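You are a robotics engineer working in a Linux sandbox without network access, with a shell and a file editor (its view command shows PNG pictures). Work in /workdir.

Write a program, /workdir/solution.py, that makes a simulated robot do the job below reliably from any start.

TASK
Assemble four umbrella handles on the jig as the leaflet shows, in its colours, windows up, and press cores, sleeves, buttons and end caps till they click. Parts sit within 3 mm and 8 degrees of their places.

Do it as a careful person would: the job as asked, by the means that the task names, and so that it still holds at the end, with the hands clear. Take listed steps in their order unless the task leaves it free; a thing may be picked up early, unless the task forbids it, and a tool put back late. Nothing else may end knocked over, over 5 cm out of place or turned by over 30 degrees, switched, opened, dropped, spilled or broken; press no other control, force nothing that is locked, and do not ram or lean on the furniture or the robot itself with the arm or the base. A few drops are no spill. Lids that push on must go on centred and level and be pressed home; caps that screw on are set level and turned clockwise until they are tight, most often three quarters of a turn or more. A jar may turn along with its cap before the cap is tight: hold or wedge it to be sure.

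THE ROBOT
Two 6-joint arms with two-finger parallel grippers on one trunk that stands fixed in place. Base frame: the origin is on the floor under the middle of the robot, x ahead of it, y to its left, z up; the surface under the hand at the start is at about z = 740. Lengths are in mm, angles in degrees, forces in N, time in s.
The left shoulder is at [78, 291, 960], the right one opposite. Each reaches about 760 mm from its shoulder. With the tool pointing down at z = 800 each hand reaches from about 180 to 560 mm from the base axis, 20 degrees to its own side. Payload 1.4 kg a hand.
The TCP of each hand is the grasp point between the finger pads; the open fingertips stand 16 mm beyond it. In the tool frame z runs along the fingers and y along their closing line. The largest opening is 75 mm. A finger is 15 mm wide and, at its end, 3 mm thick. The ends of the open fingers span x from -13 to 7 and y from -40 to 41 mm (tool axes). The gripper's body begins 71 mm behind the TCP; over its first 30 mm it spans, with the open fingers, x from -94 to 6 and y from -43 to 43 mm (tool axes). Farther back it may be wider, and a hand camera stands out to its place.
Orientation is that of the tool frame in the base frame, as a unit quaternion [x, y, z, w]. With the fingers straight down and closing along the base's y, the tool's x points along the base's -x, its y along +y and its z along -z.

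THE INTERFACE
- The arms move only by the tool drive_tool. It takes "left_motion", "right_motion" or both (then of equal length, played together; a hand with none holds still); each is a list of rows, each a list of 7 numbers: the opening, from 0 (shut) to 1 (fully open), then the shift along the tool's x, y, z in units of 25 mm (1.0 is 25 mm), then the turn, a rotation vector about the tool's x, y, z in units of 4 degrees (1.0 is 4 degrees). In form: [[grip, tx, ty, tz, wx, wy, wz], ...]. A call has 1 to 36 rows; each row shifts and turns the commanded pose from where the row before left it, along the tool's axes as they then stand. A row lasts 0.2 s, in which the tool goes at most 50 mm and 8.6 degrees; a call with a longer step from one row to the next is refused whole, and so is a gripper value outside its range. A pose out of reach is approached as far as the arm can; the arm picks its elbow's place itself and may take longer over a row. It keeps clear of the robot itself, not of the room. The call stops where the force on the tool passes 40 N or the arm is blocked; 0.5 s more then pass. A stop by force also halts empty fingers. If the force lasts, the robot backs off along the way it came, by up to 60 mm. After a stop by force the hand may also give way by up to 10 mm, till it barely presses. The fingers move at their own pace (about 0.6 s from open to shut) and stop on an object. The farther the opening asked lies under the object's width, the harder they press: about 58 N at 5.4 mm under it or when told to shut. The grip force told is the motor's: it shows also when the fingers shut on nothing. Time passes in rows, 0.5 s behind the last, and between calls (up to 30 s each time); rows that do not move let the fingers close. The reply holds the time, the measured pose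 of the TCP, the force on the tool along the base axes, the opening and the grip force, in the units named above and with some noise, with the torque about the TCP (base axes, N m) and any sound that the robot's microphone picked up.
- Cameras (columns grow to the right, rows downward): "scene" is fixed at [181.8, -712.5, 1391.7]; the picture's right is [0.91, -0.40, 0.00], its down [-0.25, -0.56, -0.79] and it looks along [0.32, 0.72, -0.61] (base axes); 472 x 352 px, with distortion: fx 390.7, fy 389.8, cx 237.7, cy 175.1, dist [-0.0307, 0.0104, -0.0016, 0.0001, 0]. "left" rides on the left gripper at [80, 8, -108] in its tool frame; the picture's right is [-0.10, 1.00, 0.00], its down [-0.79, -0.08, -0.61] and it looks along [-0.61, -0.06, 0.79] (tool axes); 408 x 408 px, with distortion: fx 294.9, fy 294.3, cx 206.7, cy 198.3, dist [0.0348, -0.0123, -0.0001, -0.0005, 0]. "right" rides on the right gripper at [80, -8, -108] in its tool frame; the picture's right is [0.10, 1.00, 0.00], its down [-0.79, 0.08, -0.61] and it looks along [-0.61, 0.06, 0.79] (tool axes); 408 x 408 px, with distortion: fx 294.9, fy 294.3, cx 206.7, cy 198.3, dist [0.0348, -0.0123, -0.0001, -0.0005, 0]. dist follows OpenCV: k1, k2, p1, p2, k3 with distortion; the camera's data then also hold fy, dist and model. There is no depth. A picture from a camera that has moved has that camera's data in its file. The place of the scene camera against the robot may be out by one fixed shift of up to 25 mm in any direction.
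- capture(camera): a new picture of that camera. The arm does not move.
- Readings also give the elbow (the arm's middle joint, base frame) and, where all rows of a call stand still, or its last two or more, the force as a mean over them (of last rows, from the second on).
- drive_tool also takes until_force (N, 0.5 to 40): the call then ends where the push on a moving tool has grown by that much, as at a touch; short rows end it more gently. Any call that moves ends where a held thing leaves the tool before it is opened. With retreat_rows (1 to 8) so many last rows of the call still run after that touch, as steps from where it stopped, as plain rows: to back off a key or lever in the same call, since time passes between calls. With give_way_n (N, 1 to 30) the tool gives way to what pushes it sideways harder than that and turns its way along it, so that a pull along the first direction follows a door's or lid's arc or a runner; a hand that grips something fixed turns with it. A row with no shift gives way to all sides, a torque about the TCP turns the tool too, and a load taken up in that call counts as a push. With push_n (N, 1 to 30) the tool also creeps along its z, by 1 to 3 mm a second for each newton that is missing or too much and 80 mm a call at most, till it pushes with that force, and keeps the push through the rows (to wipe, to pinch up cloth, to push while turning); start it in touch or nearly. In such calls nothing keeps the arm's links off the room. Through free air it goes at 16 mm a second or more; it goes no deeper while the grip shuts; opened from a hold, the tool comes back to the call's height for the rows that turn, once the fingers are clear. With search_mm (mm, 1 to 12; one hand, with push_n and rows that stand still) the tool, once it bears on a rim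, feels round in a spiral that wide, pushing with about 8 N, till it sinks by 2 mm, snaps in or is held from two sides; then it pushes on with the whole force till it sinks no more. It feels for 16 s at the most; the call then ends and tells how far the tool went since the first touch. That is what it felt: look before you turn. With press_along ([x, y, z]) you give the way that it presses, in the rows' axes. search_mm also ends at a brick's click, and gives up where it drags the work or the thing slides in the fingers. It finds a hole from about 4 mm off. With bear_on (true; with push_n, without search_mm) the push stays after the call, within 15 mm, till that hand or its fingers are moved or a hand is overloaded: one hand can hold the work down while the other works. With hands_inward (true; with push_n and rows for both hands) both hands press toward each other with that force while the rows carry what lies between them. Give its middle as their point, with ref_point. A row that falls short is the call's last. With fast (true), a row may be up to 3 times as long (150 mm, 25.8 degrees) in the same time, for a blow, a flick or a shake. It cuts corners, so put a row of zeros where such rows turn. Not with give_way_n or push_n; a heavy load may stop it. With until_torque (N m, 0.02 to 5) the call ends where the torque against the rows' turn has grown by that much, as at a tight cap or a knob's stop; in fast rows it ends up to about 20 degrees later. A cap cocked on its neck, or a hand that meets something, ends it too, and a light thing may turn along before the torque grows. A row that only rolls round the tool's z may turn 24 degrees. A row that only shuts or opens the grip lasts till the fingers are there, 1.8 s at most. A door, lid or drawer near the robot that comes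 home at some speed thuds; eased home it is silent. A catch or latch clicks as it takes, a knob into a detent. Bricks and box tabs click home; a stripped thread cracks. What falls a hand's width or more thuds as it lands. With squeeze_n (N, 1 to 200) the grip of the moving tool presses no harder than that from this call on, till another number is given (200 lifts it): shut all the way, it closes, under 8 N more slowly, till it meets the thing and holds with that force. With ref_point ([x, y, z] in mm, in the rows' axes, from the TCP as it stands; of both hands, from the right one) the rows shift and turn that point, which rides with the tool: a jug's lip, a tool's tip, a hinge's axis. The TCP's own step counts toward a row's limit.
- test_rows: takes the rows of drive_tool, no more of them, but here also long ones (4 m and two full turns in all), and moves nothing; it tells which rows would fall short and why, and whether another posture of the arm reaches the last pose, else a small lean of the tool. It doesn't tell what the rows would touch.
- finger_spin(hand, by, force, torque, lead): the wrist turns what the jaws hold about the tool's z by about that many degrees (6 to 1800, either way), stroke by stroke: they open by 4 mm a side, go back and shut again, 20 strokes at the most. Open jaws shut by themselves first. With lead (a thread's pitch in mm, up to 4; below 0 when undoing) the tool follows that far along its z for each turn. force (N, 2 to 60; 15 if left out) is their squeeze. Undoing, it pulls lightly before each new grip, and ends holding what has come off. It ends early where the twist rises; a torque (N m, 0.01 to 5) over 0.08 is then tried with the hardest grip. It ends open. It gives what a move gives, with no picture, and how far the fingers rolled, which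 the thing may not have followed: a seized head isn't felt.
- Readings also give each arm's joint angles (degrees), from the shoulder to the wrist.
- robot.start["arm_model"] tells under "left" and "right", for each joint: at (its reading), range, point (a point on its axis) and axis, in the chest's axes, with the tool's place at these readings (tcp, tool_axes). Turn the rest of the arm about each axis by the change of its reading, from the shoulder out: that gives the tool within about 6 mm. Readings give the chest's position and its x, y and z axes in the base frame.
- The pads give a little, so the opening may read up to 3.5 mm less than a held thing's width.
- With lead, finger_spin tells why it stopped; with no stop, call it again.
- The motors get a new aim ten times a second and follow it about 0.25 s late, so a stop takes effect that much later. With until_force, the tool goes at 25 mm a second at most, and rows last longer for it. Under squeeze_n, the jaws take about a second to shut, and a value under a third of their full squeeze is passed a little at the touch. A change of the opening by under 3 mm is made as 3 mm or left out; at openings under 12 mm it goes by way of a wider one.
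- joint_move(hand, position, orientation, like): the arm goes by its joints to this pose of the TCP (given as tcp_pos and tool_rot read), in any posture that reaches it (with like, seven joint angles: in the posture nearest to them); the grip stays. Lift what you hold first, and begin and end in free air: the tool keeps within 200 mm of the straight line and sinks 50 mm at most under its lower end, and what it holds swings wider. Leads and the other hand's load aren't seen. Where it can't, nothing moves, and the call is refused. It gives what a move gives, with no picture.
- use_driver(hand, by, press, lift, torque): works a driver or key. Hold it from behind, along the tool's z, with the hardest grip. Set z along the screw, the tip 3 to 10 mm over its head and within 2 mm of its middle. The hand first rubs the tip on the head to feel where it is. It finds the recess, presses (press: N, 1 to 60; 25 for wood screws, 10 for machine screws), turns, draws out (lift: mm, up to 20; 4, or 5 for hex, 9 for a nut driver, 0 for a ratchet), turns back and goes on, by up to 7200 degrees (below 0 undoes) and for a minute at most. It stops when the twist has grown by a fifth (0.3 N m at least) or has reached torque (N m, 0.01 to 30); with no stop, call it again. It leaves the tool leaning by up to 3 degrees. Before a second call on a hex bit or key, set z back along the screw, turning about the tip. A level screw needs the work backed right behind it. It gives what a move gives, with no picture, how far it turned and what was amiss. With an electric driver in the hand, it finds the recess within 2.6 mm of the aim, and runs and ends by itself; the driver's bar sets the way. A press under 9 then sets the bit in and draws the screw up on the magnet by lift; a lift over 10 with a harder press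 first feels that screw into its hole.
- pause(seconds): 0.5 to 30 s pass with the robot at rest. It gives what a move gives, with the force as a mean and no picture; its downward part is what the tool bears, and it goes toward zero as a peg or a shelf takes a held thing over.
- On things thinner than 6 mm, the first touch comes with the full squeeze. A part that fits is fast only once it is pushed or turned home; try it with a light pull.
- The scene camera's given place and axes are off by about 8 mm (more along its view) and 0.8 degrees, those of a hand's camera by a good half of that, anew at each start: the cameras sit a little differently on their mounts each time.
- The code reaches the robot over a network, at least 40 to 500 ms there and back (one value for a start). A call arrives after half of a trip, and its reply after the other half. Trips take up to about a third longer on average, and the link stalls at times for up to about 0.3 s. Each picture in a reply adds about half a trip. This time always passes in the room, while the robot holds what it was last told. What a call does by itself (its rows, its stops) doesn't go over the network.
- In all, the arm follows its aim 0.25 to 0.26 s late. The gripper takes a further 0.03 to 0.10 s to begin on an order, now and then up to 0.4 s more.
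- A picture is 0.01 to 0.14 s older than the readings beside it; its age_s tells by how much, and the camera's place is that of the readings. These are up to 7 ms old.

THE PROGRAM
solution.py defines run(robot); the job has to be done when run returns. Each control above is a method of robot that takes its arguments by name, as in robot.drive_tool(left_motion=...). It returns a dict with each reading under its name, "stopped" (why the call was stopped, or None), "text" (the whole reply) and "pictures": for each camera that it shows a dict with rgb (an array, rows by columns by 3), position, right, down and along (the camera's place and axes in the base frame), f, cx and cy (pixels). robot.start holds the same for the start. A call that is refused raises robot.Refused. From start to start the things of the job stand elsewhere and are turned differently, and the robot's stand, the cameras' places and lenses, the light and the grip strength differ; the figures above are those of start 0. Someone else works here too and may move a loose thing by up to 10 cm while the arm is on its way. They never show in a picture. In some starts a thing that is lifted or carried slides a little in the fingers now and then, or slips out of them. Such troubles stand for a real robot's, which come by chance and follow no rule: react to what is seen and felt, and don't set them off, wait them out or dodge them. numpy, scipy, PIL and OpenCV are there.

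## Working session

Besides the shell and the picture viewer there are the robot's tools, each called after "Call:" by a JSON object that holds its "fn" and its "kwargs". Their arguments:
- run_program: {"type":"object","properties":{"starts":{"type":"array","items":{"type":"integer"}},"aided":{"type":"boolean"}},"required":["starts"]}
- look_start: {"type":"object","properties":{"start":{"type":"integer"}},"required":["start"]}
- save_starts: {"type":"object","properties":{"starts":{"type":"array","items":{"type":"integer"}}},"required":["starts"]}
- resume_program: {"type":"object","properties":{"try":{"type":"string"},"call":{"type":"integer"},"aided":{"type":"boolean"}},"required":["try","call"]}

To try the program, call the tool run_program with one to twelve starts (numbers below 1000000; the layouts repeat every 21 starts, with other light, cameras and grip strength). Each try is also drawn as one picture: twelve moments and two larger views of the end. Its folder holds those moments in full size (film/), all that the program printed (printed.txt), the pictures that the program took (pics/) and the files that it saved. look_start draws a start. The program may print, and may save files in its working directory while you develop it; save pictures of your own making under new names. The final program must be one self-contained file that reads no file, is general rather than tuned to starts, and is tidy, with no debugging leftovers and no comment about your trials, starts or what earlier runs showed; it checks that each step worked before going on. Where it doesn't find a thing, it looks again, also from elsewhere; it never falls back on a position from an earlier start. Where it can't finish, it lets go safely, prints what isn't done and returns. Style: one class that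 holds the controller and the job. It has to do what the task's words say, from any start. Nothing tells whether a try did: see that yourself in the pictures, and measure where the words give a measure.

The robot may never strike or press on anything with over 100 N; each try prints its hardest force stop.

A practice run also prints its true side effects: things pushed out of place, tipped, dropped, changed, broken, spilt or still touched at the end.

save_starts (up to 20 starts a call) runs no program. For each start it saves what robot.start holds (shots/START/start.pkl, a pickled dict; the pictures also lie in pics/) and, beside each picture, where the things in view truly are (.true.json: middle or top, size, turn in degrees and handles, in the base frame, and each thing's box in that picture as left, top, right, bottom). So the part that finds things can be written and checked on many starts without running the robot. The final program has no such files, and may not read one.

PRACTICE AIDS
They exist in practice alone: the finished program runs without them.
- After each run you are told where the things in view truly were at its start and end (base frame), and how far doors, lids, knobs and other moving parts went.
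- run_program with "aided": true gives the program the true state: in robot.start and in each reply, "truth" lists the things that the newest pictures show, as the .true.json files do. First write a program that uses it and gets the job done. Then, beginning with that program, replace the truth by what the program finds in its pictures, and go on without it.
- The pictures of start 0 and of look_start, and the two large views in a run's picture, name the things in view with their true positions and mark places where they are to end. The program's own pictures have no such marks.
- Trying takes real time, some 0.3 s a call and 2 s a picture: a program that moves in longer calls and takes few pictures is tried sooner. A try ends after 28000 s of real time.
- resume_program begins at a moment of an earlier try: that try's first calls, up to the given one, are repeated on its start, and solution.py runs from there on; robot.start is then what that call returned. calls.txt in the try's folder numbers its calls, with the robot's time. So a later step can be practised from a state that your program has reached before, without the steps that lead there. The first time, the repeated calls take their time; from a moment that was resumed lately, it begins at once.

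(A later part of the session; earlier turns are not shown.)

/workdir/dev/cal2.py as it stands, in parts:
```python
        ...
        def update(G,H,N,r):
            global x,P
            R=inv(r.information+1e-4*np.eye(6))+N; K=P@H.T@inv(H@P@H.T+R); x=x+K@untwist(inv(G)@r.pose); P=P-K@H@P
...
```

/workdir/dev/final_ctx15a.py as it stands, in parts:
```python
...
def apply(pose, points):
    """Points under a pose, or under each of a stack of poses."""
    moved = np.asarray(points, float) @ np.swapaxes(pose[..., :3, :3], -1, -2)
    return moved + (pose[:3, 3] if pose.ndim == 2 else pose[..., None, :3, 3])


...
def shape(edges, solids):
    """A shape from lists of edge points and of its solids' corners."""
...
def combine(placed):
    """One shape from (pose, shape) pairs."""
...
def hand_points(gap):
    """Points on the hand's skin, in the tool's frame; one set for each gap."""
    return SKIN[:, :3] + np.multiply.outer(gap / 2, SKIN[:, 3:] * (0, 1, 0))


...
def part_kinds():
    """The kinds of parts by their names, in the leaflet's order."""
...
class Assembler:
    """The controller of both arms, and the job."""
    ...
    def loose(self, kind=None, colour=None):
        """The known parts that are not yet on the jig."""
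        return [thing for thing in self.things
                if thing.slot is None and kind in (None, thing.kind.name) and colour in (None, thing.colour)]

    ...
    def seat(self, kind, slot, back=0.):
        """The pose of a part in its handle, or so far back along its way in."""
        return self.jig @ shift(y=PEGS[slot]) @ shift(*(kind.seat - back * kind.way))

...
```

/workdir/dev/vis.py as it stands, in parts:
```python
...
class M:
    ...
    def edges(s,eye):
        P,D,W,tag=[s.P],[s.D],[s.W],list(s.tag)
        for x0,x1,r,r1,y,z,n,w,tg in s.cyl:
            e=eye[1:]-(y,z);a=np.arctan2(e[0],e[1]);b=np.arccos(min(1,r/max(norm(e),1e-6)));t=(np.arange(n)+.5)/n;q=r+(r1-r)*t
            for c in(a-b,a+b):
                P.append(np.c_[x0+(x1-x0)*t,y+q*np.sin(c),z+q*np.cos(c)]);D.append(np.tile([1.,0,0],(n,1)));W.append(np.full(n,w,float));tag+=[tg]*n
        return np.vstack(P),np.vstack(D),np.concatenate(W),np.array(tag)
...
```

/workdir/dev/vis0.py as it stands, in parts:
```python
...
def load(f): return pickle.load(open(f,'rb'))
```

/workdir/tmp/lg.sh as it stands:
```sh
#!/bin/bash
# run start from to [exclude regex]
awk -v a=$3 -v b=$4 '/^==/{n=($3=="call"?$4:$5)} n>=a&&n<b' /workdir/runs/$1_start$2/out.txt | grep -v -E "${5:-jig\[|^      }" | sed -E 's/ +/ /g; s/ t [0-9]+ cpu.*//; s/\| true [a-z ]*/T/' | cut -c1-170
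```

```bash
cd /workdir && cat src/a_geom.py | sed -n 1,123p; grep -n "def distance" -A22 src/b_vision.py; grep -n "def find_roll" -A22 src/b_vision.py; grep -n "def mark_scores" -A18 src/b_vision.py;  grep -n "def combine" -A14 src/b_vision.py; grep -n "def drum" -A8 src/b_vision.py
```

```text
"""Assembles four umbrella handles on the jig: cores, catches, sleeves, buttons, end caps.

The hand cameras find the parts by their colours and edges.  Every sight of the jig also tells where
the soft arms truly are.  Each part is felt into its mate and pressed till its click is heard.

Lengths are in mm and angles in degrees.  A pose is a 4 x 4 matrix.  The frame of the jig and of
every part has x along the pegs toward the jig's wall and z up, as the part sits when assembled.
"""
from contextlib import suppress
from functools import partial
from itertools import product
from types import SimpleNamespace as Record

import cv2
import numpy as np
from numpy.linalg import inv, norm
from scipy.linalg import block_diag
from scipy.spatial import ConvexHull
from scipy.spatial.transform import Rotation

# ---------------------------------------------------------------------------------- poses


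def frame(rotation=None, position=(0, 0, 0)):
    pose = np.eye(4)
    pose[:3, 3] = position
    if rotation is not None:
        pose[:3, :3] = rotation
    return pose


def twist(vector):
    """The pose for a shift (three numbers) and a rotation vector (three more)."""
    return frame(cv2.Rodrigues(np.radians(np.array(vector[3:], float)))[0], vector[:3])


def untwist(pose):
    return np.r_[pose[:3, 3], Rotation.from_matrix(pose[:3, :3]).as_rotvec(degrees=True)]


def shift(x=0., y=0., z=0.):
    return frame(position=(x, y, z))


def turn(axis, angle):
    return twist(np.r_[0, 0, 0, np.eye(3)['xyz'.index(axis)] * angle])


def apply(pose, points):
    """Points under a pose, or under each of a stack of poses."""
    moved = np.asarray(points, float) @ np.swapaxes(pose[..., :3, :3], -1, -2)
    return moved + (pose[:3, 3] if pose.ndim == 2 else pose[..., None, :3, 3])


def unit(vectors):
    return vectors / (norm(vectors, axis=-1, keepdims=True) + 1e-12)


def skew(v):
    return np.array([[0, -v[2], v[1]], [v[2], 0, -v[0]], [-v[1], v[0], 0]])


def adjoint(pose):
    """Takes a small twist about the axes of `pose` to the same twist in its parent frame."""
    rotation = pose[:3, :3]
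    return np.block([[rotation, np.radians(skew(pose[:3, 3]) @ rotation)], [np.zeros((3, 3)), rotation]])


def spread(shifts, turns):
    """The covariance of a twist with these standard deviations."""
    return np.diag(np.r_[np.broadcast_to(shifts, 3), np.broadcast_to(turns, 3)].astype(float) ** 2)


# ---------------------------------------------------------------------------------- arms

MIRROR = {'right': np.ones((4, 4)), 'left': np.outer([1, -1, 1, 1], [1, -1, 1, 1])}
AXES = np.array([[0, 0, 1], [0, 1, 0], [0, 1, 0], [0, 1, 0], [1, 0, 0], [0, 1, 0]], float)
PIVOTS = np.array([[60, -300, 960], [80, -300, 960], [80, -300, 1224], [20, -300, 1469],
                   [20, -300, 1543], [20, -300, 1543]], float)
TOOL_AT_ZERO = frame([[1, 0, 0], [0, 0, 1], [0, -1, 0]], (64, -133.7, 1543))
LOWEST_JOINTS = np.array([-70, -60, 36, -84, 20, -113])
HIGHEST_JOINTS = np.array([100, 110, 168, 84, 160, 113])
DOWN = turn('y', 180)


def forward(hand, joints):
    """The tool's pose, and its twist (in its own axes) for a degree of each joint."""
    pose, axes, pivots = np.eye(4), [], []
    for axis, pivot, angle in zip(AXES, PIVOTS, joints):
        axes.append(pose[:3, :3] @ axis)
        pivots.append(apply(pose, pivot))
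        rotation = cv2.Rodrigues(axis * np.radians(angle))[0]
        pose = pose @ frame(rotation, pivot - rotation @ pivot)
    pose = pose @ TOOL_AT_ZERO
    shifts = np.radians(np.cross(axes, pose[:3, 3] - pivots)) @ pose[:3, :3]
    signs = MIRROR[hand][0, :3]
    jacobian = np.c_[shifts * signs, np.array(axes) @ pose[:3, :3] * signs * signs[1]].T
    return pose * MIRROR[hand], jacobian


def inverse(hand, poses):
    """The joint angles for tool poses, and how many degrees they stay inside their limits."""
    poses = poses * MIRROR[hand]
    x, y, z, tip = (poses[..., :3, i] for i in range(4))
    wrist = tip - 44 * x - 166.3 * z - PIVOTS[0]
    heading = np.arctan2(wrist[..., 1], wrist[..., 0])
    across = np.stack([-np.sin(heading), np.cos(heading), 0 * heading], -1)
    slope = np.arctan2(np.cos(heading) * z[..., 0] + np.sin(heading) * z[..., 1], z[..., 2])
    slope = (slope + np.pi / 2) % (2 * np.pi) - np.pi / 2
    out = np.hypot(wrist[..., 0], wrist[..., 1]) - 20 - 74 * np.sin(slope)
    up = wrist[..., 2] - 74 * np.cos(slope)
    upper, fore, kink = 264, np.hypot(60, 245), np.arctan2(60, 245)
    stretch = (out ** 2 + up ** 2 - upper ** 2 - fore ** 2) / (2 * upper * fore)
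    bend = np.arccos(np.clip(stretch, -1, .96))
    shoulder = np.arctan2(out, up) - np.arctan2(fore * np.sin(bend), upper + fore * np.cos(bend))
    joints = np.degrees(np.stack([
        heading, shoulder, bend + kink, slope - shoulder - bend - kink,
        np.arccos(np.clip((across * z).sum(-1), -1, 1)),
        np.arctan2((across * x).sum(-1), (across * y).sum(-1))], -1))
    room = np.minimum(joints - LOWEST_JOINTS, HIGHEST_JOINTS - joints).min(-1)
    return joints, room - 60 * np.maximum(stretch - .96, 0)


80:def distance(points, scene):
81-    """How far points are from the table and from a scene's solids."""
82-    flat = points.reshape(-1, 3).astype(np.float32)
83-    gaps = flat[:, 2] - TABLE
84-    close = (scene.bounds[:, 0] < flat.max(0) + 15).all(1) & (scene.bounds[:, 1] > flat.min(0) - 15).all(1)
85-    for planes, (low, high) in zip(scene.planes[close].astype(np.float32), scene.bounds[close]):
86-        near = ((flat > low - 15) & (flat < high + 15)).all(1)
87-        gaps[near] = np.minimum(gaps[near], (flat[near] @ planes[:, :3].T + planes[:, 3]).max(1))
88-    return gaps.reshape(points.shape[:-1])
89-
90-
91-# ---------------------------------------------------------------------------------- pictures
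92-
93-
94-def project(lens, points):
95-    """The pixels of points in the camera's frame."""
96-    depth = np.maximum(points[..., 2], 1.)
97-    x, y = points[..., 0] / depth, points[..., 1] / depth
98-    k1, k2, p1, p2 = lens['dist'][:4]
99-    r2 = np.minimum(x * x + y * y, 2.)
100-    gain = 1 + r2 * (k1 + r2 * k2)
101-    return np.stack([lens['cx'] + lens['f'] * (x * gain + 2 * p1 * x * y + p2 * (r2 + 2 * x * x)),
102-                     lens['cy'] + lens['fy'] * (y * gain + 2 * p2 * x * y + p1 * (r2 + 2 * y * y))], -1)
386:def find_roll(model, pose, views, unseen):
387-    """The pose of a round part rolled to where its mark is seen, or else by the angle `unseen`."""
388-    rolls, scores = np.arange(-90, 91, 5), 0
389-    for view in map(sharpen, views):
390-        body = fit(view, model, inv(view.pose) @ pose, upright_doubt(pose, (6, 6, 3), (.1, 2, 4)), reach=12).pose
391-        scores += mark_scores(view, model, body, rolls) + 3 * (np.abs(rolls) < 8)
392-    return pose @ turn('x', rolls[np.argmax(scores)] if scores.max() > 10 * len(views) else unseen)
393-
394-
395-def identify(kind, sightings, floor, rests):
396-    """The pose of a part that best explains its patches in some views, and how well it does."""
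397-    def usual(pose):
398-        return .03 * pose[2, 2] + .05 * kind.round * (pose[0, 0] > 0)
399-
400-    guesses, views = [], [sharpen(blob.view, *kind.contrast) for blob in sightings]
401-    for rest, yaw in product(rests, range(-180, 180, 15)):
402-        place = on_level(views[0], sightings[0].pixel, floor + apply(rest, kind.middle)[2])[0]
403-        pose = shift(*place[:2], floor) @ turn('z', yaw) @ rest
404-        laid = [overlap(blob, inv(blob.view.pose) @ pose, kind.patch, 2) for blob in sightings]
405-        score = np.mean([share for share, _ in laid]) + usual(pose)
406-        guesses.append((score, pose, [start for _, start in laid]))
407-    results = []
408-    for _, pose, starts in sorted(guesses, key=lambda guess: -guess[0])[:6]:
379:def mark_scores(view, model, pose, rolls):
380-    """How clearly a round part's mark shows at each of some rolls; the pose is in the camera's frame."""
381-    doubt = spread(.4, [1.5, .3, .3])
382-    fits = [fit(view, model.mark, pose @ turn('x', roll), doubt, widths=(1.6, 1, 1)) for roll in rolls]
383-    return np.array([result.support * (1 - .25 / max(result.quality, .01)) for result in fits])
384-
385-
386-def find_roll(model, pose, views, unseen):
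387-    """The pose of a round part rolled to where its mark is seen, or else by the angle `unseen`."""
388-    rolls, scores = np.arange(-90, 91, 5), 0
389-    for view in map(sharpen, views):
390-        body = fit(view, model, inv(view.pose) @ pose, upright_doubt(pose, (6, 6, 3), (.1, 2, 4)), reach=12).pose
391-        scores += mark_scores(view, model, body, rolls) + 3 * (np.abs(rolls) < 8)
392-    return pose @ turn('x', rolls[np.argmax(scores)] if scores.max() > 10 * len(views) else unseen)
393-
394-
395-def identify(kind, sightings, floor, rests):
396-    """The pose of a part that best explains its patches in some views, and how well it does."""
397-    def usual(pose):
71:def combine(placed):
72-    """One shape from (pose, shape) pairs."""
73-    edges = [np.c_[apply(pose, s.edges[:, :3]), s.edges[:, 3:6] @ pose[:3, :3].T, s.edges[:, 6:]]
74-             for pose, s in placed]
75-    solids = [apply(pose, solid) for pose, s in placed for solid in s.solids]
76-    return Record(edges=np.vstack(edges), planes=np.vstack([s.planes @ inv(pose) for pose, s in placed]), solids=solids,
77-                  bounds=np.array([(solid.min(0), solid.max(0)) for solid in solids]))
78-
79-
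80-def distance(points, scene):
81-    """How far points are from the table and from a scene's solids."""
82-    flat = points.reshape(-1, 3).astype(np.float32)
83-    gaps = flat[:, 2] - TABLE
84-    close = (scene.bounds[:, 0] < flat.max(0) + 15).all(1) & (scene.bounds[:, 1] > flat.min(0) - 15).all(1)
85-    for planes, (low, high) in zip(scene.planes[close].astype(np.float32), scene.bounds[close]):
47:def drum(x0, x1, radius, y=0.):
48-    """The corners of a prism that stands for a cylinder along x."""
49-    return np.vstack([arc(x, radius, y, start=11.25, end=371.25, count=16)[:, :3] for x in (x0, x1)])
50-
51-
52-def shape(edges, solids):
53-    """A shape from lists of edge points and of its solids' corners."""
54-    planes = np.tile([0., 0, 0, -99], (len(solids), 20, 1))
55-    for row, solid in zip(planes, solids):
```

```bash
cd /workdir && bash tmp/lg.sh 057 50021 654 815 'settle|jig\[|^      ' | head -90; grep -A22 "STOCK call 77" runs/057_start50021/out.txt | cut -c1-200
```

```text
== sleeve 1 call 654
 inspect[654+4] blue sleeve (279 369 770) yaw 0 tilt 1 s1.05 -> (279 371 770) yaw 0 tilt 5 s1.04 T(279 371 771) yaw 91.0 tilt 90
 pick[658] left cost 0.7 w 39.3 open 53.3 [-7.6 0. 7. 0. -0. 0. ] tool [-5. 1. 0.]
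 locate[660] sleeve True [-0.02 0.42 1.61 4.01 0.53 -0.13] T(279 371 771) yaw 91.0 tilt 90
 locate[662] sleeve True [-0.92 -0.15 0.37 0.12 0.2 -0.04] T(279 371 771) yaw 91.0 tilt 90
 locate[664] sleeve True [-0.22 0.06 0.11 0.39 0. 0.18] T(279 371 771) yaw 91.0 tilt 90
 grip[671] gap 38.3 Q 0.63 [ 0.63 0.01 -1.22 -0.23 -0.67 -0.2 ] 
 mount[671]
 grip[673] gap 38.3 Q 0.66 [ 0.87 -0.03 -1.2 0.26 -0.37 -0.36] 
 [674] REPLY heard: thud
 grip[676] gap 38.3 Q 0.70 [ 0.79 0.08 -1.02 -0.21 -0.34 -0.32] 
 grip[678] gap 38.3 Q 0.69 [ 0.8 0.06 -1.04 -0.19 -0.24 -0.36] 
 grip[680] gap 38.3 Q 0.70 [ 0.81 0.05 -1.04 -0.15 -0.32 -0.36] 
 slide 32.2 (0.2 1.0) r[ 0.3 0.1 -0. ] -> 26.5 (0.2 1.5) r[ 0.2 -0. 0.1]
 entered[681] [0. 0.75]
 slide 26.5 (0.2 1.5) r[ 0.2 -0. 0.1] -> 25.3 (0.1 1.2) r[ 0.3 1.3 -0.2]
 nudge (2.5, 1.5) 20.2 (0.2 1.2) r[ 0.2 0.2 -0.1]
 slide 20.2 (0.2 1.2) r[ 0.2 0.2 -0.1] -> 20.1 (0.4 1.1) r[0.1 1.5 0.1]
 nudge (2.5, 1.5) 19.9 (0.6 0.8) r[ 0.1 1.5 -0. ]
 slide 19.9 (0.6 0.8) r[ 0.1 1.5 -0. ] -> 21.1 (-0.6 1.0) r[-0.4 0. 0.1]
 slide 21.1 (-0.6 1.0) r[-0.4 0. 0.1] -> 19.9 (0.6 1.2) r[ 0.4 1.2 -0.2]
 nudge (3.0, 3.0) 19.7 (0.3 1.2) r[ 0.3 1.1 -0.2]
 slide 19.7 (0.3 1.2) r[ 0.3 1.1 -0.2] -> 21.9 (-0.7 0.9) r[ 0.1 -0.4 0. ]
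 slide 21.9 (-0.7 0.9) r[ 0.1 -0.4 0. ] -> 20.9 (0.5 1.4) r[ 0.1 1.2 -0.1]
 nudge (3.5, 4.5) 3.5 (-0.4 0.7) r[-0.5 -2.4 0.5]
 [696] REPLY heard: snap
 press[697] True of 22.0 [ 4.45 1.4 -0.21]
 MOUNTED sleeve 1 clicks 6
== sleeve 2 call 700
 inspect[700+4] pink sleeve (279 310 770) yaw 1 tilt 1 s1.05 -> (280 309 770) yaw -0 tilt 5 s0.99 T(279 309 771) yaw 91.0 tilt 90
 pick[704] left cost 0.7 w 39.3 open 53.3 [-7.6 0. 7. 0. -0. 0. ] tool [-5. 1. -0.]
 locate[706] sleeve True [-0.44 0.21 1.35 3.81 0.5 0.01] T(279 309 771) yaw 91.0 tilt 90
 locate[708] sleeve True [-0.73 -0.75 0.26 0.27 0.03 0.05] T(279 309 771) yaw 91.0 tilt 90
 locate[710] sleeve True [-0.23 -0. 0.13 0.51 -0.08 0.12] T(279 309 771) yaw 91.0 tilt 90
 grip[716] gap 38.3 Q 0.65 [-0.51 0.09 -1.33 -0.15 -0.06 -0.15] 
 mount[716]
 grip[718] gap 38.3 Q 0.67 [-0.29 0.06 -1.22 -0.21 -0.48 -0.12] 
 grip[721] gap 38.3 Q 0.70 [-0.44 0.07 -0.96 -0.35 -0.32 -0.16] 
 grip[723] gap 38.3 Q 0.71 [-0.39 0.06 -1.02 -0.46 -0.36 -0.13] 
 grip[728] gap 38.3 Q 0.70 [-0.34 0.05 -1.06 -0.27 -0.32 -0.06] 
 slide 32.0 (-0.0 0.8) r[-0.3 0. -0.1] -> 25.2 (1.3 0.9) r[-0.3 0. -0. ]
 entered[731] [0. 0.75]
 slide 25.2 (1.3 0.9) r[-0.3 0. -0. ] -> 20.8 (0.5 1.2) r[ 0.4 0.8 -0.3]
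 slide 20.8 (0.5 1.2) r[ 0.4 0.8 -0.3] -> 20.2 (0.5 1.1) r[ 0.7 1.2 -0.5]
 nudge (2.5, 1.5) 20.2 (0.5 1.0) r[ 0.7 1.2 -0.5]
 slide 20.2 (0.5 1.0) r[ 0.7 1.2 -0.5] -> 20.9 (0.1 0.6) r[ 0. -0.2 -0.1]
 slide 20.9 (0.1 0.6) r[ 0. -0.2 -0.1] -> 16.1 (0.6 1.2) r[0.2 0.6 0. ]
 slide 16.1 (0.6 1.2) r[0.2 0.6 0. ] -> 10.4 (0.9 1.1) r[ 0.4 0.6 -0.3]
 slide 10.4 (0.9 1.1) r[ 0.4 0.6 -0.3] -> 4.8 (1.1 1.1) r[ 0.4 0.6 -0. ]
 slide 4.8 (1.1 1.1) r[ 0.4 0.6 -0. ] -> 2.2 (0.9 1.0) r[ 0.5 0.7 -0.3]
 [745] REPLY heard: snap
 press[746] True of 24.2 [ 2.91 -0.62 -0.62]
 MOUNTED sleeve 2 clicks 7
== sleeve 3 call 749
 inspect[749+12] teal sleeve (280 186 770) yaw 1 tilt 1 s1.08 -> NONE | no truth near
== sleeve 3 call 761
STOCK call 814 fixtures [[281.0, 278.0, 745.0], [310.0, -238.0, 745.0], 'tray (452 -268 751) yaw 19 tilt 1', [451.0, 430.0, 745.0], [699.0, 529.0, 745.0], [689.0, 697.0, 
== sleeve 3 call 814
STOCK call 867 fixtures [[281.0, 278.0, 745.0], [310.0, -238.0, 745.0], 'tray (452 -268 751) yaw 19 tilt 1', [451.0, 430.0, 745.0], [698.0, 522.0, 745.0], [685.0, 694.0, 
STOCK call 77 fixtures [[308.0, -238.0, 745.0], 'tray (451 -268 752) yaw 19 tilt 0', [451.0, 429.0, 745.0], [698.0, 520.0, 745.0], [690.0, 699.0, 880.0], [715.0, 55.0, 880.0]]
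      black sleeve (280 246 769) yaw 4 tilt 1 s0.96
      blue sleeve (279 369 770) yaw 0 tilt 1 s1.05
      pink sleeve (279 310 770) yaw 1 tilt 1 s1.05
      teal sleeve (280 186 770) yaw 1 tilt 1 s1.08
      black core (307 -335 766) yaw -1 tilt 1 s0.93
      black core (307 -209 766) yaw -0 tilt 1 s0.91
      black core (307 -272 767) yaw -0 tilt 2 s0.90
      black core (304 -147 766) yaw -1 tilt 2 s0.89
      white cap (437 338 770) yaw -9 tilt 1 s0.97
      white cap (447 398 770) yaw -9 tilt 0 s0.96
      white cap (456 460 770) yaw -8 tilt 0 s0.93
      white cap (465 520 770) yaw -10 tilt 3 s0.88
      beige catch (573 2 753) yaw -50 tilt 1 s0.97
      beige catch (437 109 760) yaw 121 tilt 0 s0.97
      beige catch (205 -165 753) yaw -126 tilt 2 s0.84
      beige catch (496 -202 746) yaw 26 tilt 75 s0.81
      red button (296 -412 744) yaw 125 tilt 3 s1.03
      white button (270 37 743) yaw -159 tilt 1 s0.87
      black button (298 -52 744) yaw -82 tilt 2 s0.90
      yellow button (250 -218 744) yaw -127 tilt 1 s0.95
FIND_ALL True
== clear  call 77 t 153 cpu 15 MB 309
```

View /workdir/runs/057_start50021/film.png

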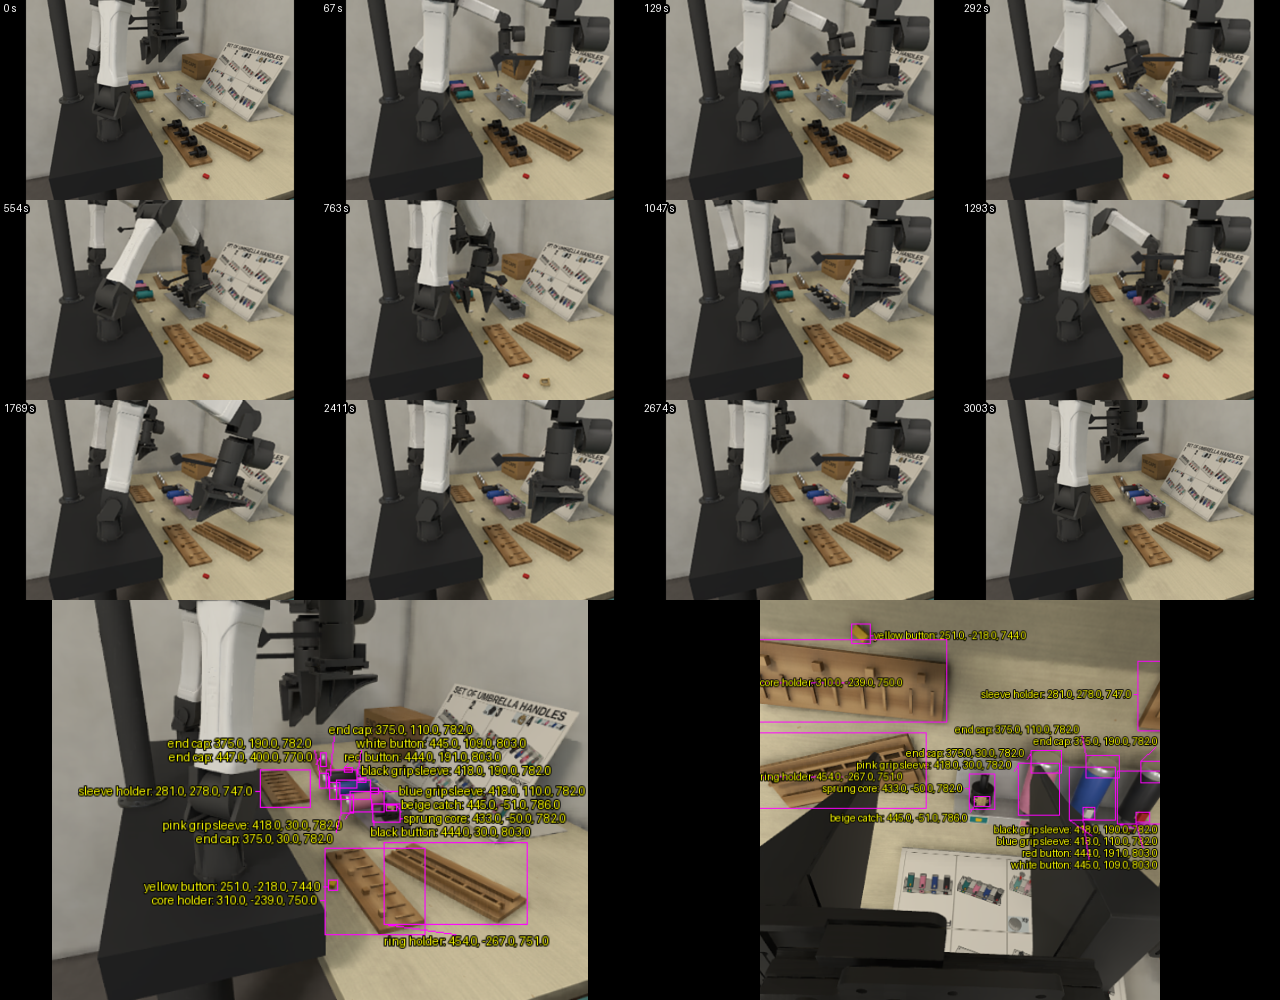

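```bash
cd /workdir && cat tmp/v1.py | head -30; cat dev/dv.py | head -40; ls runs | grep -E "^0(4[5-9]|5[0-7])" | tr '\n' ' '; ls shots | tr '\n' ' '; ls tmp/lane* 2>/dev/null
```

```text
import sys;sys.path.insert(0,'/workdir/dev')
from dv import *
def view(f):
    d=load(f); v=prepare(d['pic'],d['table']); v.pose=d['pose']; v.blockers=finger_shape(d['gap']).planes@d['camera']; return d,v
if __name__=='__main__':
    out,s,cols,size=sys.argv[1],float(sys.argv[2]),int(sys.argv[3]),int(sys.argv[4]); ims=[]
    for pat in sys.argv[5:]:
        for f in sorted(glob.glob(pat)):
            d,v=view(f); c=project(v.lens,apply(inv(d['camera']),(0,0,12)))
            ims.append(label(draw(v,[],s,crop=c,size=size),f.split('/')[1][4:]+' '+f.split('/')[-1][4:-4]))
    cv2.imwrite(out,grid(ims,cols))
import os; os.environ["OPENBLAS_NUM_THREADS"]="1"
import sys,pickle,glob,inspect,time
from prog import *
cv2.setNumThreads(1)
np.set_printoptions(precision=2,suppress=True,linewidth=200)
def load(f): return pickle.load(open(f,'rb'))
def campose(p): return frame(Rotation.from_matrix(np.c_[p['right'],p['down'],p['along']]).as_matrix(),p['position'])
NOM={'right':twist([80.37,-8.28,-107.76,-30.58,-27.75,81.13]),'left':twist([78.79,7.66,-107.94,-28.45,-31.37,91.8])}
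def draw(v,items,s=2,gamma=True,crop=None,size=None):
    im=v.lens['rgb'][:,:,::-1]
    if gamma: im=(255*(im/255.)**.6).astype(np.uint8)
    im=cv2.resize(np.ascontiguousarray(im),None,fx=s,fy=s,interpolation=cv2.INTER_CUBIC)
    for it in items:
        T,m=it[:2]; col=it[2] if len(it)>2 else (0,255,0)
        e=visible(v,T,m,it[3] if len(it)>3 else None)[0]
        for u in project(v.lens,apply(T,e[:,:3])): cv2.circle(im,tuple(np.round(((u+.5)*s-.5)*16).astype(int)),11,col,-1,cv2.LINE_AA,4)
    if size:
        c=project(v.lens,items[0][0][:3,3]) if crop is None else np.array(crop)
        im=cv2.getRectSubPix(im,(size,size),tuple(map(float,c*s)))
    return np.ascontiguousarray(im[::-1,::-1])
def grid(ims,cols):
    H=max(i.shape[0] for i in ims);W=max(i.shape[1] for i in ims);o=np.zeros((H*((len(ims)+cols-1)//cols),W*cols,3),np.uint8)
    for k,i in enumerate(ims): o[k//cols*H:k//cols*H+i.shape[0],k%cols*W:k%cols*W+i.shape[1]]=i
    return o
def label(im,t): cv2.putText(im,t,(3,13),0,.45,(0,0,0),3); cv2.putText(im,t,(3,13),0,.45,(0,255,255),1); return im
def shapefit(items,build,fixed=(),widths=(2,1.5,1,1,1),sd=1.,par=None):
    """items: dict(v,T,T0,cov,[blk]); optimises poses T and the keyword parameters of build"""
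    p0={k:v.default for k,v in inspect.signature(build).parameters.items()}; p0.update(par or {}); par=dict(p0); names=[k for k in par if k not in fixed]; N=len(names)
    for w in widths:
        m=build(**par); ms=[build(**{**par,k:par[k]+1e-3}) for k in names]
        H=np.eye(N)/sd**2; g=np.array([p0[k]-par[k] for k in names])/sd**2; back=[]; allr=[]
        for d in items:
            v,T=d['v'],d['T']; e,ix=visible(v,T,m,d.get('blk'))
            if len(e)<8: continue
            u,n,Jp=outline(v,T,e); r,q=match(v,u,n,w); Js=[]
            for m2 in ms:
                if len(m2.edges)!=len(m.edges): Js.append(0*r); continue
                de=(m2.edges-m.edges)[ix]/1e-3; dirn=(e[:,:3]-m.edges[ix,:3])/np.where(e[:,6:7]==0,1,e[:,6:7])
                Js.append((Jp[:,:3]*(de[:,:3]+dirn*de[:,6:7])).sum(1))
            Js=np.stack(Js,1); ww=e[:,7]*q/(1+(2*r/w)**2)/(.7*w)**2; I=inv(d['cov'])
045_start85 046_start85 047_start85 048_start211 048_start213 048_start216 048_start217 048_start218 048_start220 048_start222 048_start225 048_start226 048_start227 048_start228 048_start229 049_start229 050_start229 051_start229 052_start229 053_start229 054_start229 055_start420 055_start422 055_start424 055_start425 055_start426 055_start428 055_start429 055_start431 055_start433 055_start434 055_start438 055_start439 056_start20 056_start50002 056_start50004 056_start50008 056_start50010 056_start50011 056_start50013 056_start50016 056_start50017 056_start50018 056_start50019 056_start50021 057_start50008 057_start50010 057_start50019 057_start50021 0 1 10 1003 11 110 12 123456 13 132 14 15 16 17 18 19 2 2004 21 22 23 24 25 3 30005 4 400006 42 43 44 5 5151 6 66 7 777 8 88 9 90909 
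```

```bash
cd /workdir && ls shots/0 shots/0/pics; python - <<'E'
import json,glob
d=json.load(open(glob.glob('/workdir/shots/0/pics/*scene*.true.json')[0] if glob.glob('/workdir/shots/0/pics/*scene*.true.json') else glob.glob('/workdir/shots/0/*scene*.true.json')[0]))
print(type(d), (d if isinstance(d,list) else list(d.items()))[:3])
E
for d in runs/*; do f=$(ls $d/state_* 2>/dev/null | head -1); [ -n "$f" ] && [ -f $d/survey_00*.pkl ] 2>/dev/null && s=${d##*start} && echo "$((s%21)) $f"; done | sort -n | awk '{a[$1]=$2} END{for(k in a) print k,a[k]}' | sort -n
```

```text
shots/0:
pics
start.pkl

shots/0/pics:
000_left.json
000_left.png
000_left.true.json
000_right.json
000_right.png
000_right.true.json
000_scene.json
000_scene.png
000_scene.true.json
<class 'dict'> [('time_s', 0.0), ('things', [{'name': 'beige catch', 'centre': [616.0, 19.0, 753.0], 'size': [17.0, 23.0, 26.0], 'yaw': 52.0, 'tilt': 0, 'foot_top_z': [740.0, 766.0], 'box': [267, 171, 275, 181]}, {'name': 'beige catch', 'centre': [355.0, -44.0, 753.0], 'size': [17.0, 23.0, 26.0], 'yaw': -135.0, 'tilt': 0, 'foot_top_z': [740.0, 766.0], 'box': [182, 212, 192, 224]}, {'name': 'beige catch', 'centre': [635.0, -330.0, 753.0], 'size': [17.0, 23.0, 26.0], 'yaw': -26.0, 'tilt': 0, 'foot_top_z': [740.0, 766.0], 'box': [353, 260, 363, 273]}, {'name': 'beige catch', 'centre': [497.0, 8.0, 761.0], 'size': [17.0, 23.0, 26.0], 'yaw': 150.0, 'tilt': 0, 'foot_top_z': [748.0, 774.0], 'box': [229, 183, 236, 193]}, {'name': 'sprung core', 'centre': [351.0, -144.0, 767.0], 'size': [34.0, 34.0, 54.0], 'yaw': 177.0, 'tilt': 90, 'foot_top_z': [750.0, 784.0], 'box': [186, 233, 213, 252]}, {'name': 'sprung core', 'centre': [348.0, -206.0, 767.0], 'size': [34.0, 34.0, 54.0], 'yaw': 177.0, 'tilt': 90, 'foot_top_z': [750.0, 784.0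], 'box': [195, 254, 222, 273]}, {'name': 'sprung core', 'centre': [345.0, -268.0, 767.0], 'size': [34.0, 34.0, 54.0], 'yaw': 177.0, 'tilt': 90, 'foot_top_z': [750.0, 784.0], 'box': [203, 276, 233, 297]}, {'name': 'sprung core', 'centre': [341.0, -330.0, 767.0], 'size': [34.0, 34.0, 54.0], 'yaw': 177.0, 'tilt': 90, 'foot_top_z': [750.0, 784.0], 'box': [214, 301, 244, 324]}, {'name': 'black grip sleeve', 'centre': [336.0, 396.0, 770.0], 'size': [40.0, 39.0, 84.0], 'yaw': 167.0, 'tilt': 90, 'foot_top_z': [750.0, 790.0], 'box': [123, 121, 149, 134]}, {'name': 'blue grip sleeve', 'centre': [363.0, 517.0, 770.0], 'size': [40.0, 39.0, 84.0], 'yaw': 167.0, 'tilt': 90, 'foot_top_z': [750.0, 790.0], 'box': [124, 105, 150, 114]}, {'name': 'pink grip sleeve', 'centre': [349.0, 456.0, 770.0], 'size': [40.0, 39.0, 84.0], 'yaw': 167.0, 'tilt': 90, 'foot_top_z': [750.0, 790.0], 'box': [123, 112, 149, 124]}, {'name': 'teal grip sleeve', 'centre': [322.0, 335.0, 770.0], 'size': [40.0, 39.0, 84.0], 'yaw': 167.0, 'tilt': 90, 'foot_top_z': [750.0, 790.0], 'box': [123, 131, 151, 147]}, {'name': 'red button', 'centre': [415.0, -322.0, 744.0], 'size': [17.0, 12.0, 8.0], 'yaw': -58.0, 'tilt': 180, 'foot_top_z': [740.0, 749.0], 'box': [257, 299, 267, 309]}, {'name': 'white button', 'centre': [357.0, -4.0, 744.0], 'size': [17.0, 12.0, 8.0], 'yaw': 171.0, 'tilt': 0, 'foot_top_z': [740.0, 749.0], 'box': [179, 208, 186, 214]}, {'name': 'black button', 'centre': [412.0, -166.0, 744.0], 'size': [17.0, 12.0, 8.0], 'yaw': 124.0, 'tilt': 0, 'foot_top_z': [740.0, 749.0], 'box': [224, 245, 234, 253]}, {'name': 'yellow button', 'centre': [431.0, 58.0, 744.0], 'size': [17.0, 12.0, 8.0], 'yaw': -56.0, 'tilt': 0, 'foot_top_z': [740.0, 749.0], 'box': [199, 186, 206, 192]}])]
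0 runs/041_start105/state_0082.pkl
1 runs/048_start211/state_0081.pkl
2 runs/041_start86/state_0080.pkl
3 runs/048_start213/state_0076.pkl
4 runs/041_start130/state_0077.pkl
5 runs/041_start89/state_0082.pkl
6 runs/048_start216/state_0078.pkl
7 runs/057_start50008/state_0081.pkl
8 runs/048_start218/state_0082.pkl
9 runs/057_start50010/state_0075.pkl
10 runs/048_start220/state_0076.pkl
11 runs/041_start95/state_0078.pkl
12 runs/048_start222/state_0078.pkl
13 runs/041_start97/state_0080.pkl
14 runs/041_start98/state_0080.pkl
15 runs/048_start225/state_0077.pkl
16 runs/048_start226/state_0078.pkl
17 runs/048_start227/state_0082.pkl
18 runs/057_start50019/state_0080.pkl
19 runs/048_start229/state_0078.pkl
20 runs/057_start50021/state_0077.pkl
```

```bash
cd /workdir && cat > tmp/lane.py <<'E'
from v1 import *
F={0:'041_start105/state_0082',1:'048_start211/state_0081',2:'041_start86/state_0080',3:'048_start213/state_0076',4:'041_start130/state_0077',5:'041_start89/state_0082',6:'048_start216/state_0078',7:'057_start50008/state_0081',8:'048_start218/state_0082',9:'057_start50010/state_0075',10:'048_start220/state_0076',11:'041_start95/state_0078',12:'048_start222/state_0078',13:'041_start97/state_0080',14:'041_start98/state_0080',15:'048_start225/state_0077',16:'048_start226/state_0078',17:'048_start227/state_0082',18:'057_start50019/state_0080',19:'048_start229/state_0078',20:'057_start50021/state_0077'}
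def get(k):
    s=Assembler.__new__(Assembler); d=load('runs/%s.pkl'%F[k]); d.pop('_n'); s.__dict__.update(d)
    K=part_kinds()
    for n in K: s.kinds[n].__dict__.update(K[n].__dict__)
    return s
if __name__=='__main__':
  for k in F:
    s=get(k); out=[]
    for name in ('core','sleeve','cap'):
        kind=s.kinds[name]
        for slot in range(4):
            seats=np.array([s.seat(kind,slot,b) for b in np.linspace(0,kind.clear,8)])
            part=apply(seats,np.vstack(kind.shape.solids))
            g=kind.fitting; n=np.argmin(g.costs+np.abs(g.poses[:,2,1])*9)
            hand=apply(seats@g.poses[n],hand_points(g.widths[n]+17))
            for t in s.loose():
                if t.kind.round and list(s.kinds).index(t.kind.name)>=list(s.kinds).index(name):
                    P=apply(t.pose,np.vstack(t.kind.shape.solids+[t.kind.shape.edges[:,:3]])); sc=combine([(t.pose,t.kind.shape)])
                    def D(p):
                        p=p.reshape(-1,3); return ((np.c_[p,np.ones(len(p))]@sc.planes.transpose(0,2,1)).max(2)).min()
                    a,b=D(part),D(hand)
                    if min(a,b)<22: out.append('%s%d:%s %s %.0f/%.0f'%(name,slot,t.colour,t.kind.name,a,b))
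    print(k,np.round(s.jig[:2,3]),'; '.join(out))
E
python tmp/lane.py
```

```text
0 [523.  70.] 
1 [523. 120.] sleeve0:black sleeve -7/-13; sleeve0:teal sleeve -2/-14; sleeve1:teal sleeve 10/-3
2 [525. 119.] 
3 [473.  20.] sleeve0:teal sleeve 12/17
4 [524.  20.] 
5 [524.  21.] 
6 [474.  70.] 
7 [474. 119.] 
8 [524.  20.] sleeve0:teal sleeve 21/10
9 [474.  70.] sleeve0:teal sleeve -10/-10
10 [522.  69.] sleeve0:teal sleeve 17/35
11 [572.  69.] sleeve0:teal sleeve 8/31
12 [523.  19.] 
13 [475.  70.] 
14 [525.  70.] 
15 [524. 120.] 
16 [524.  20.] 
17 [523.  21.] 
18 [524.  70.] sleeve0:teal sleeve 8/29
19 [524. 119.] 
20 [474.  70.] sleeve0:black sleeve 22/16; sleeve0:teal sleeve -8/17
```

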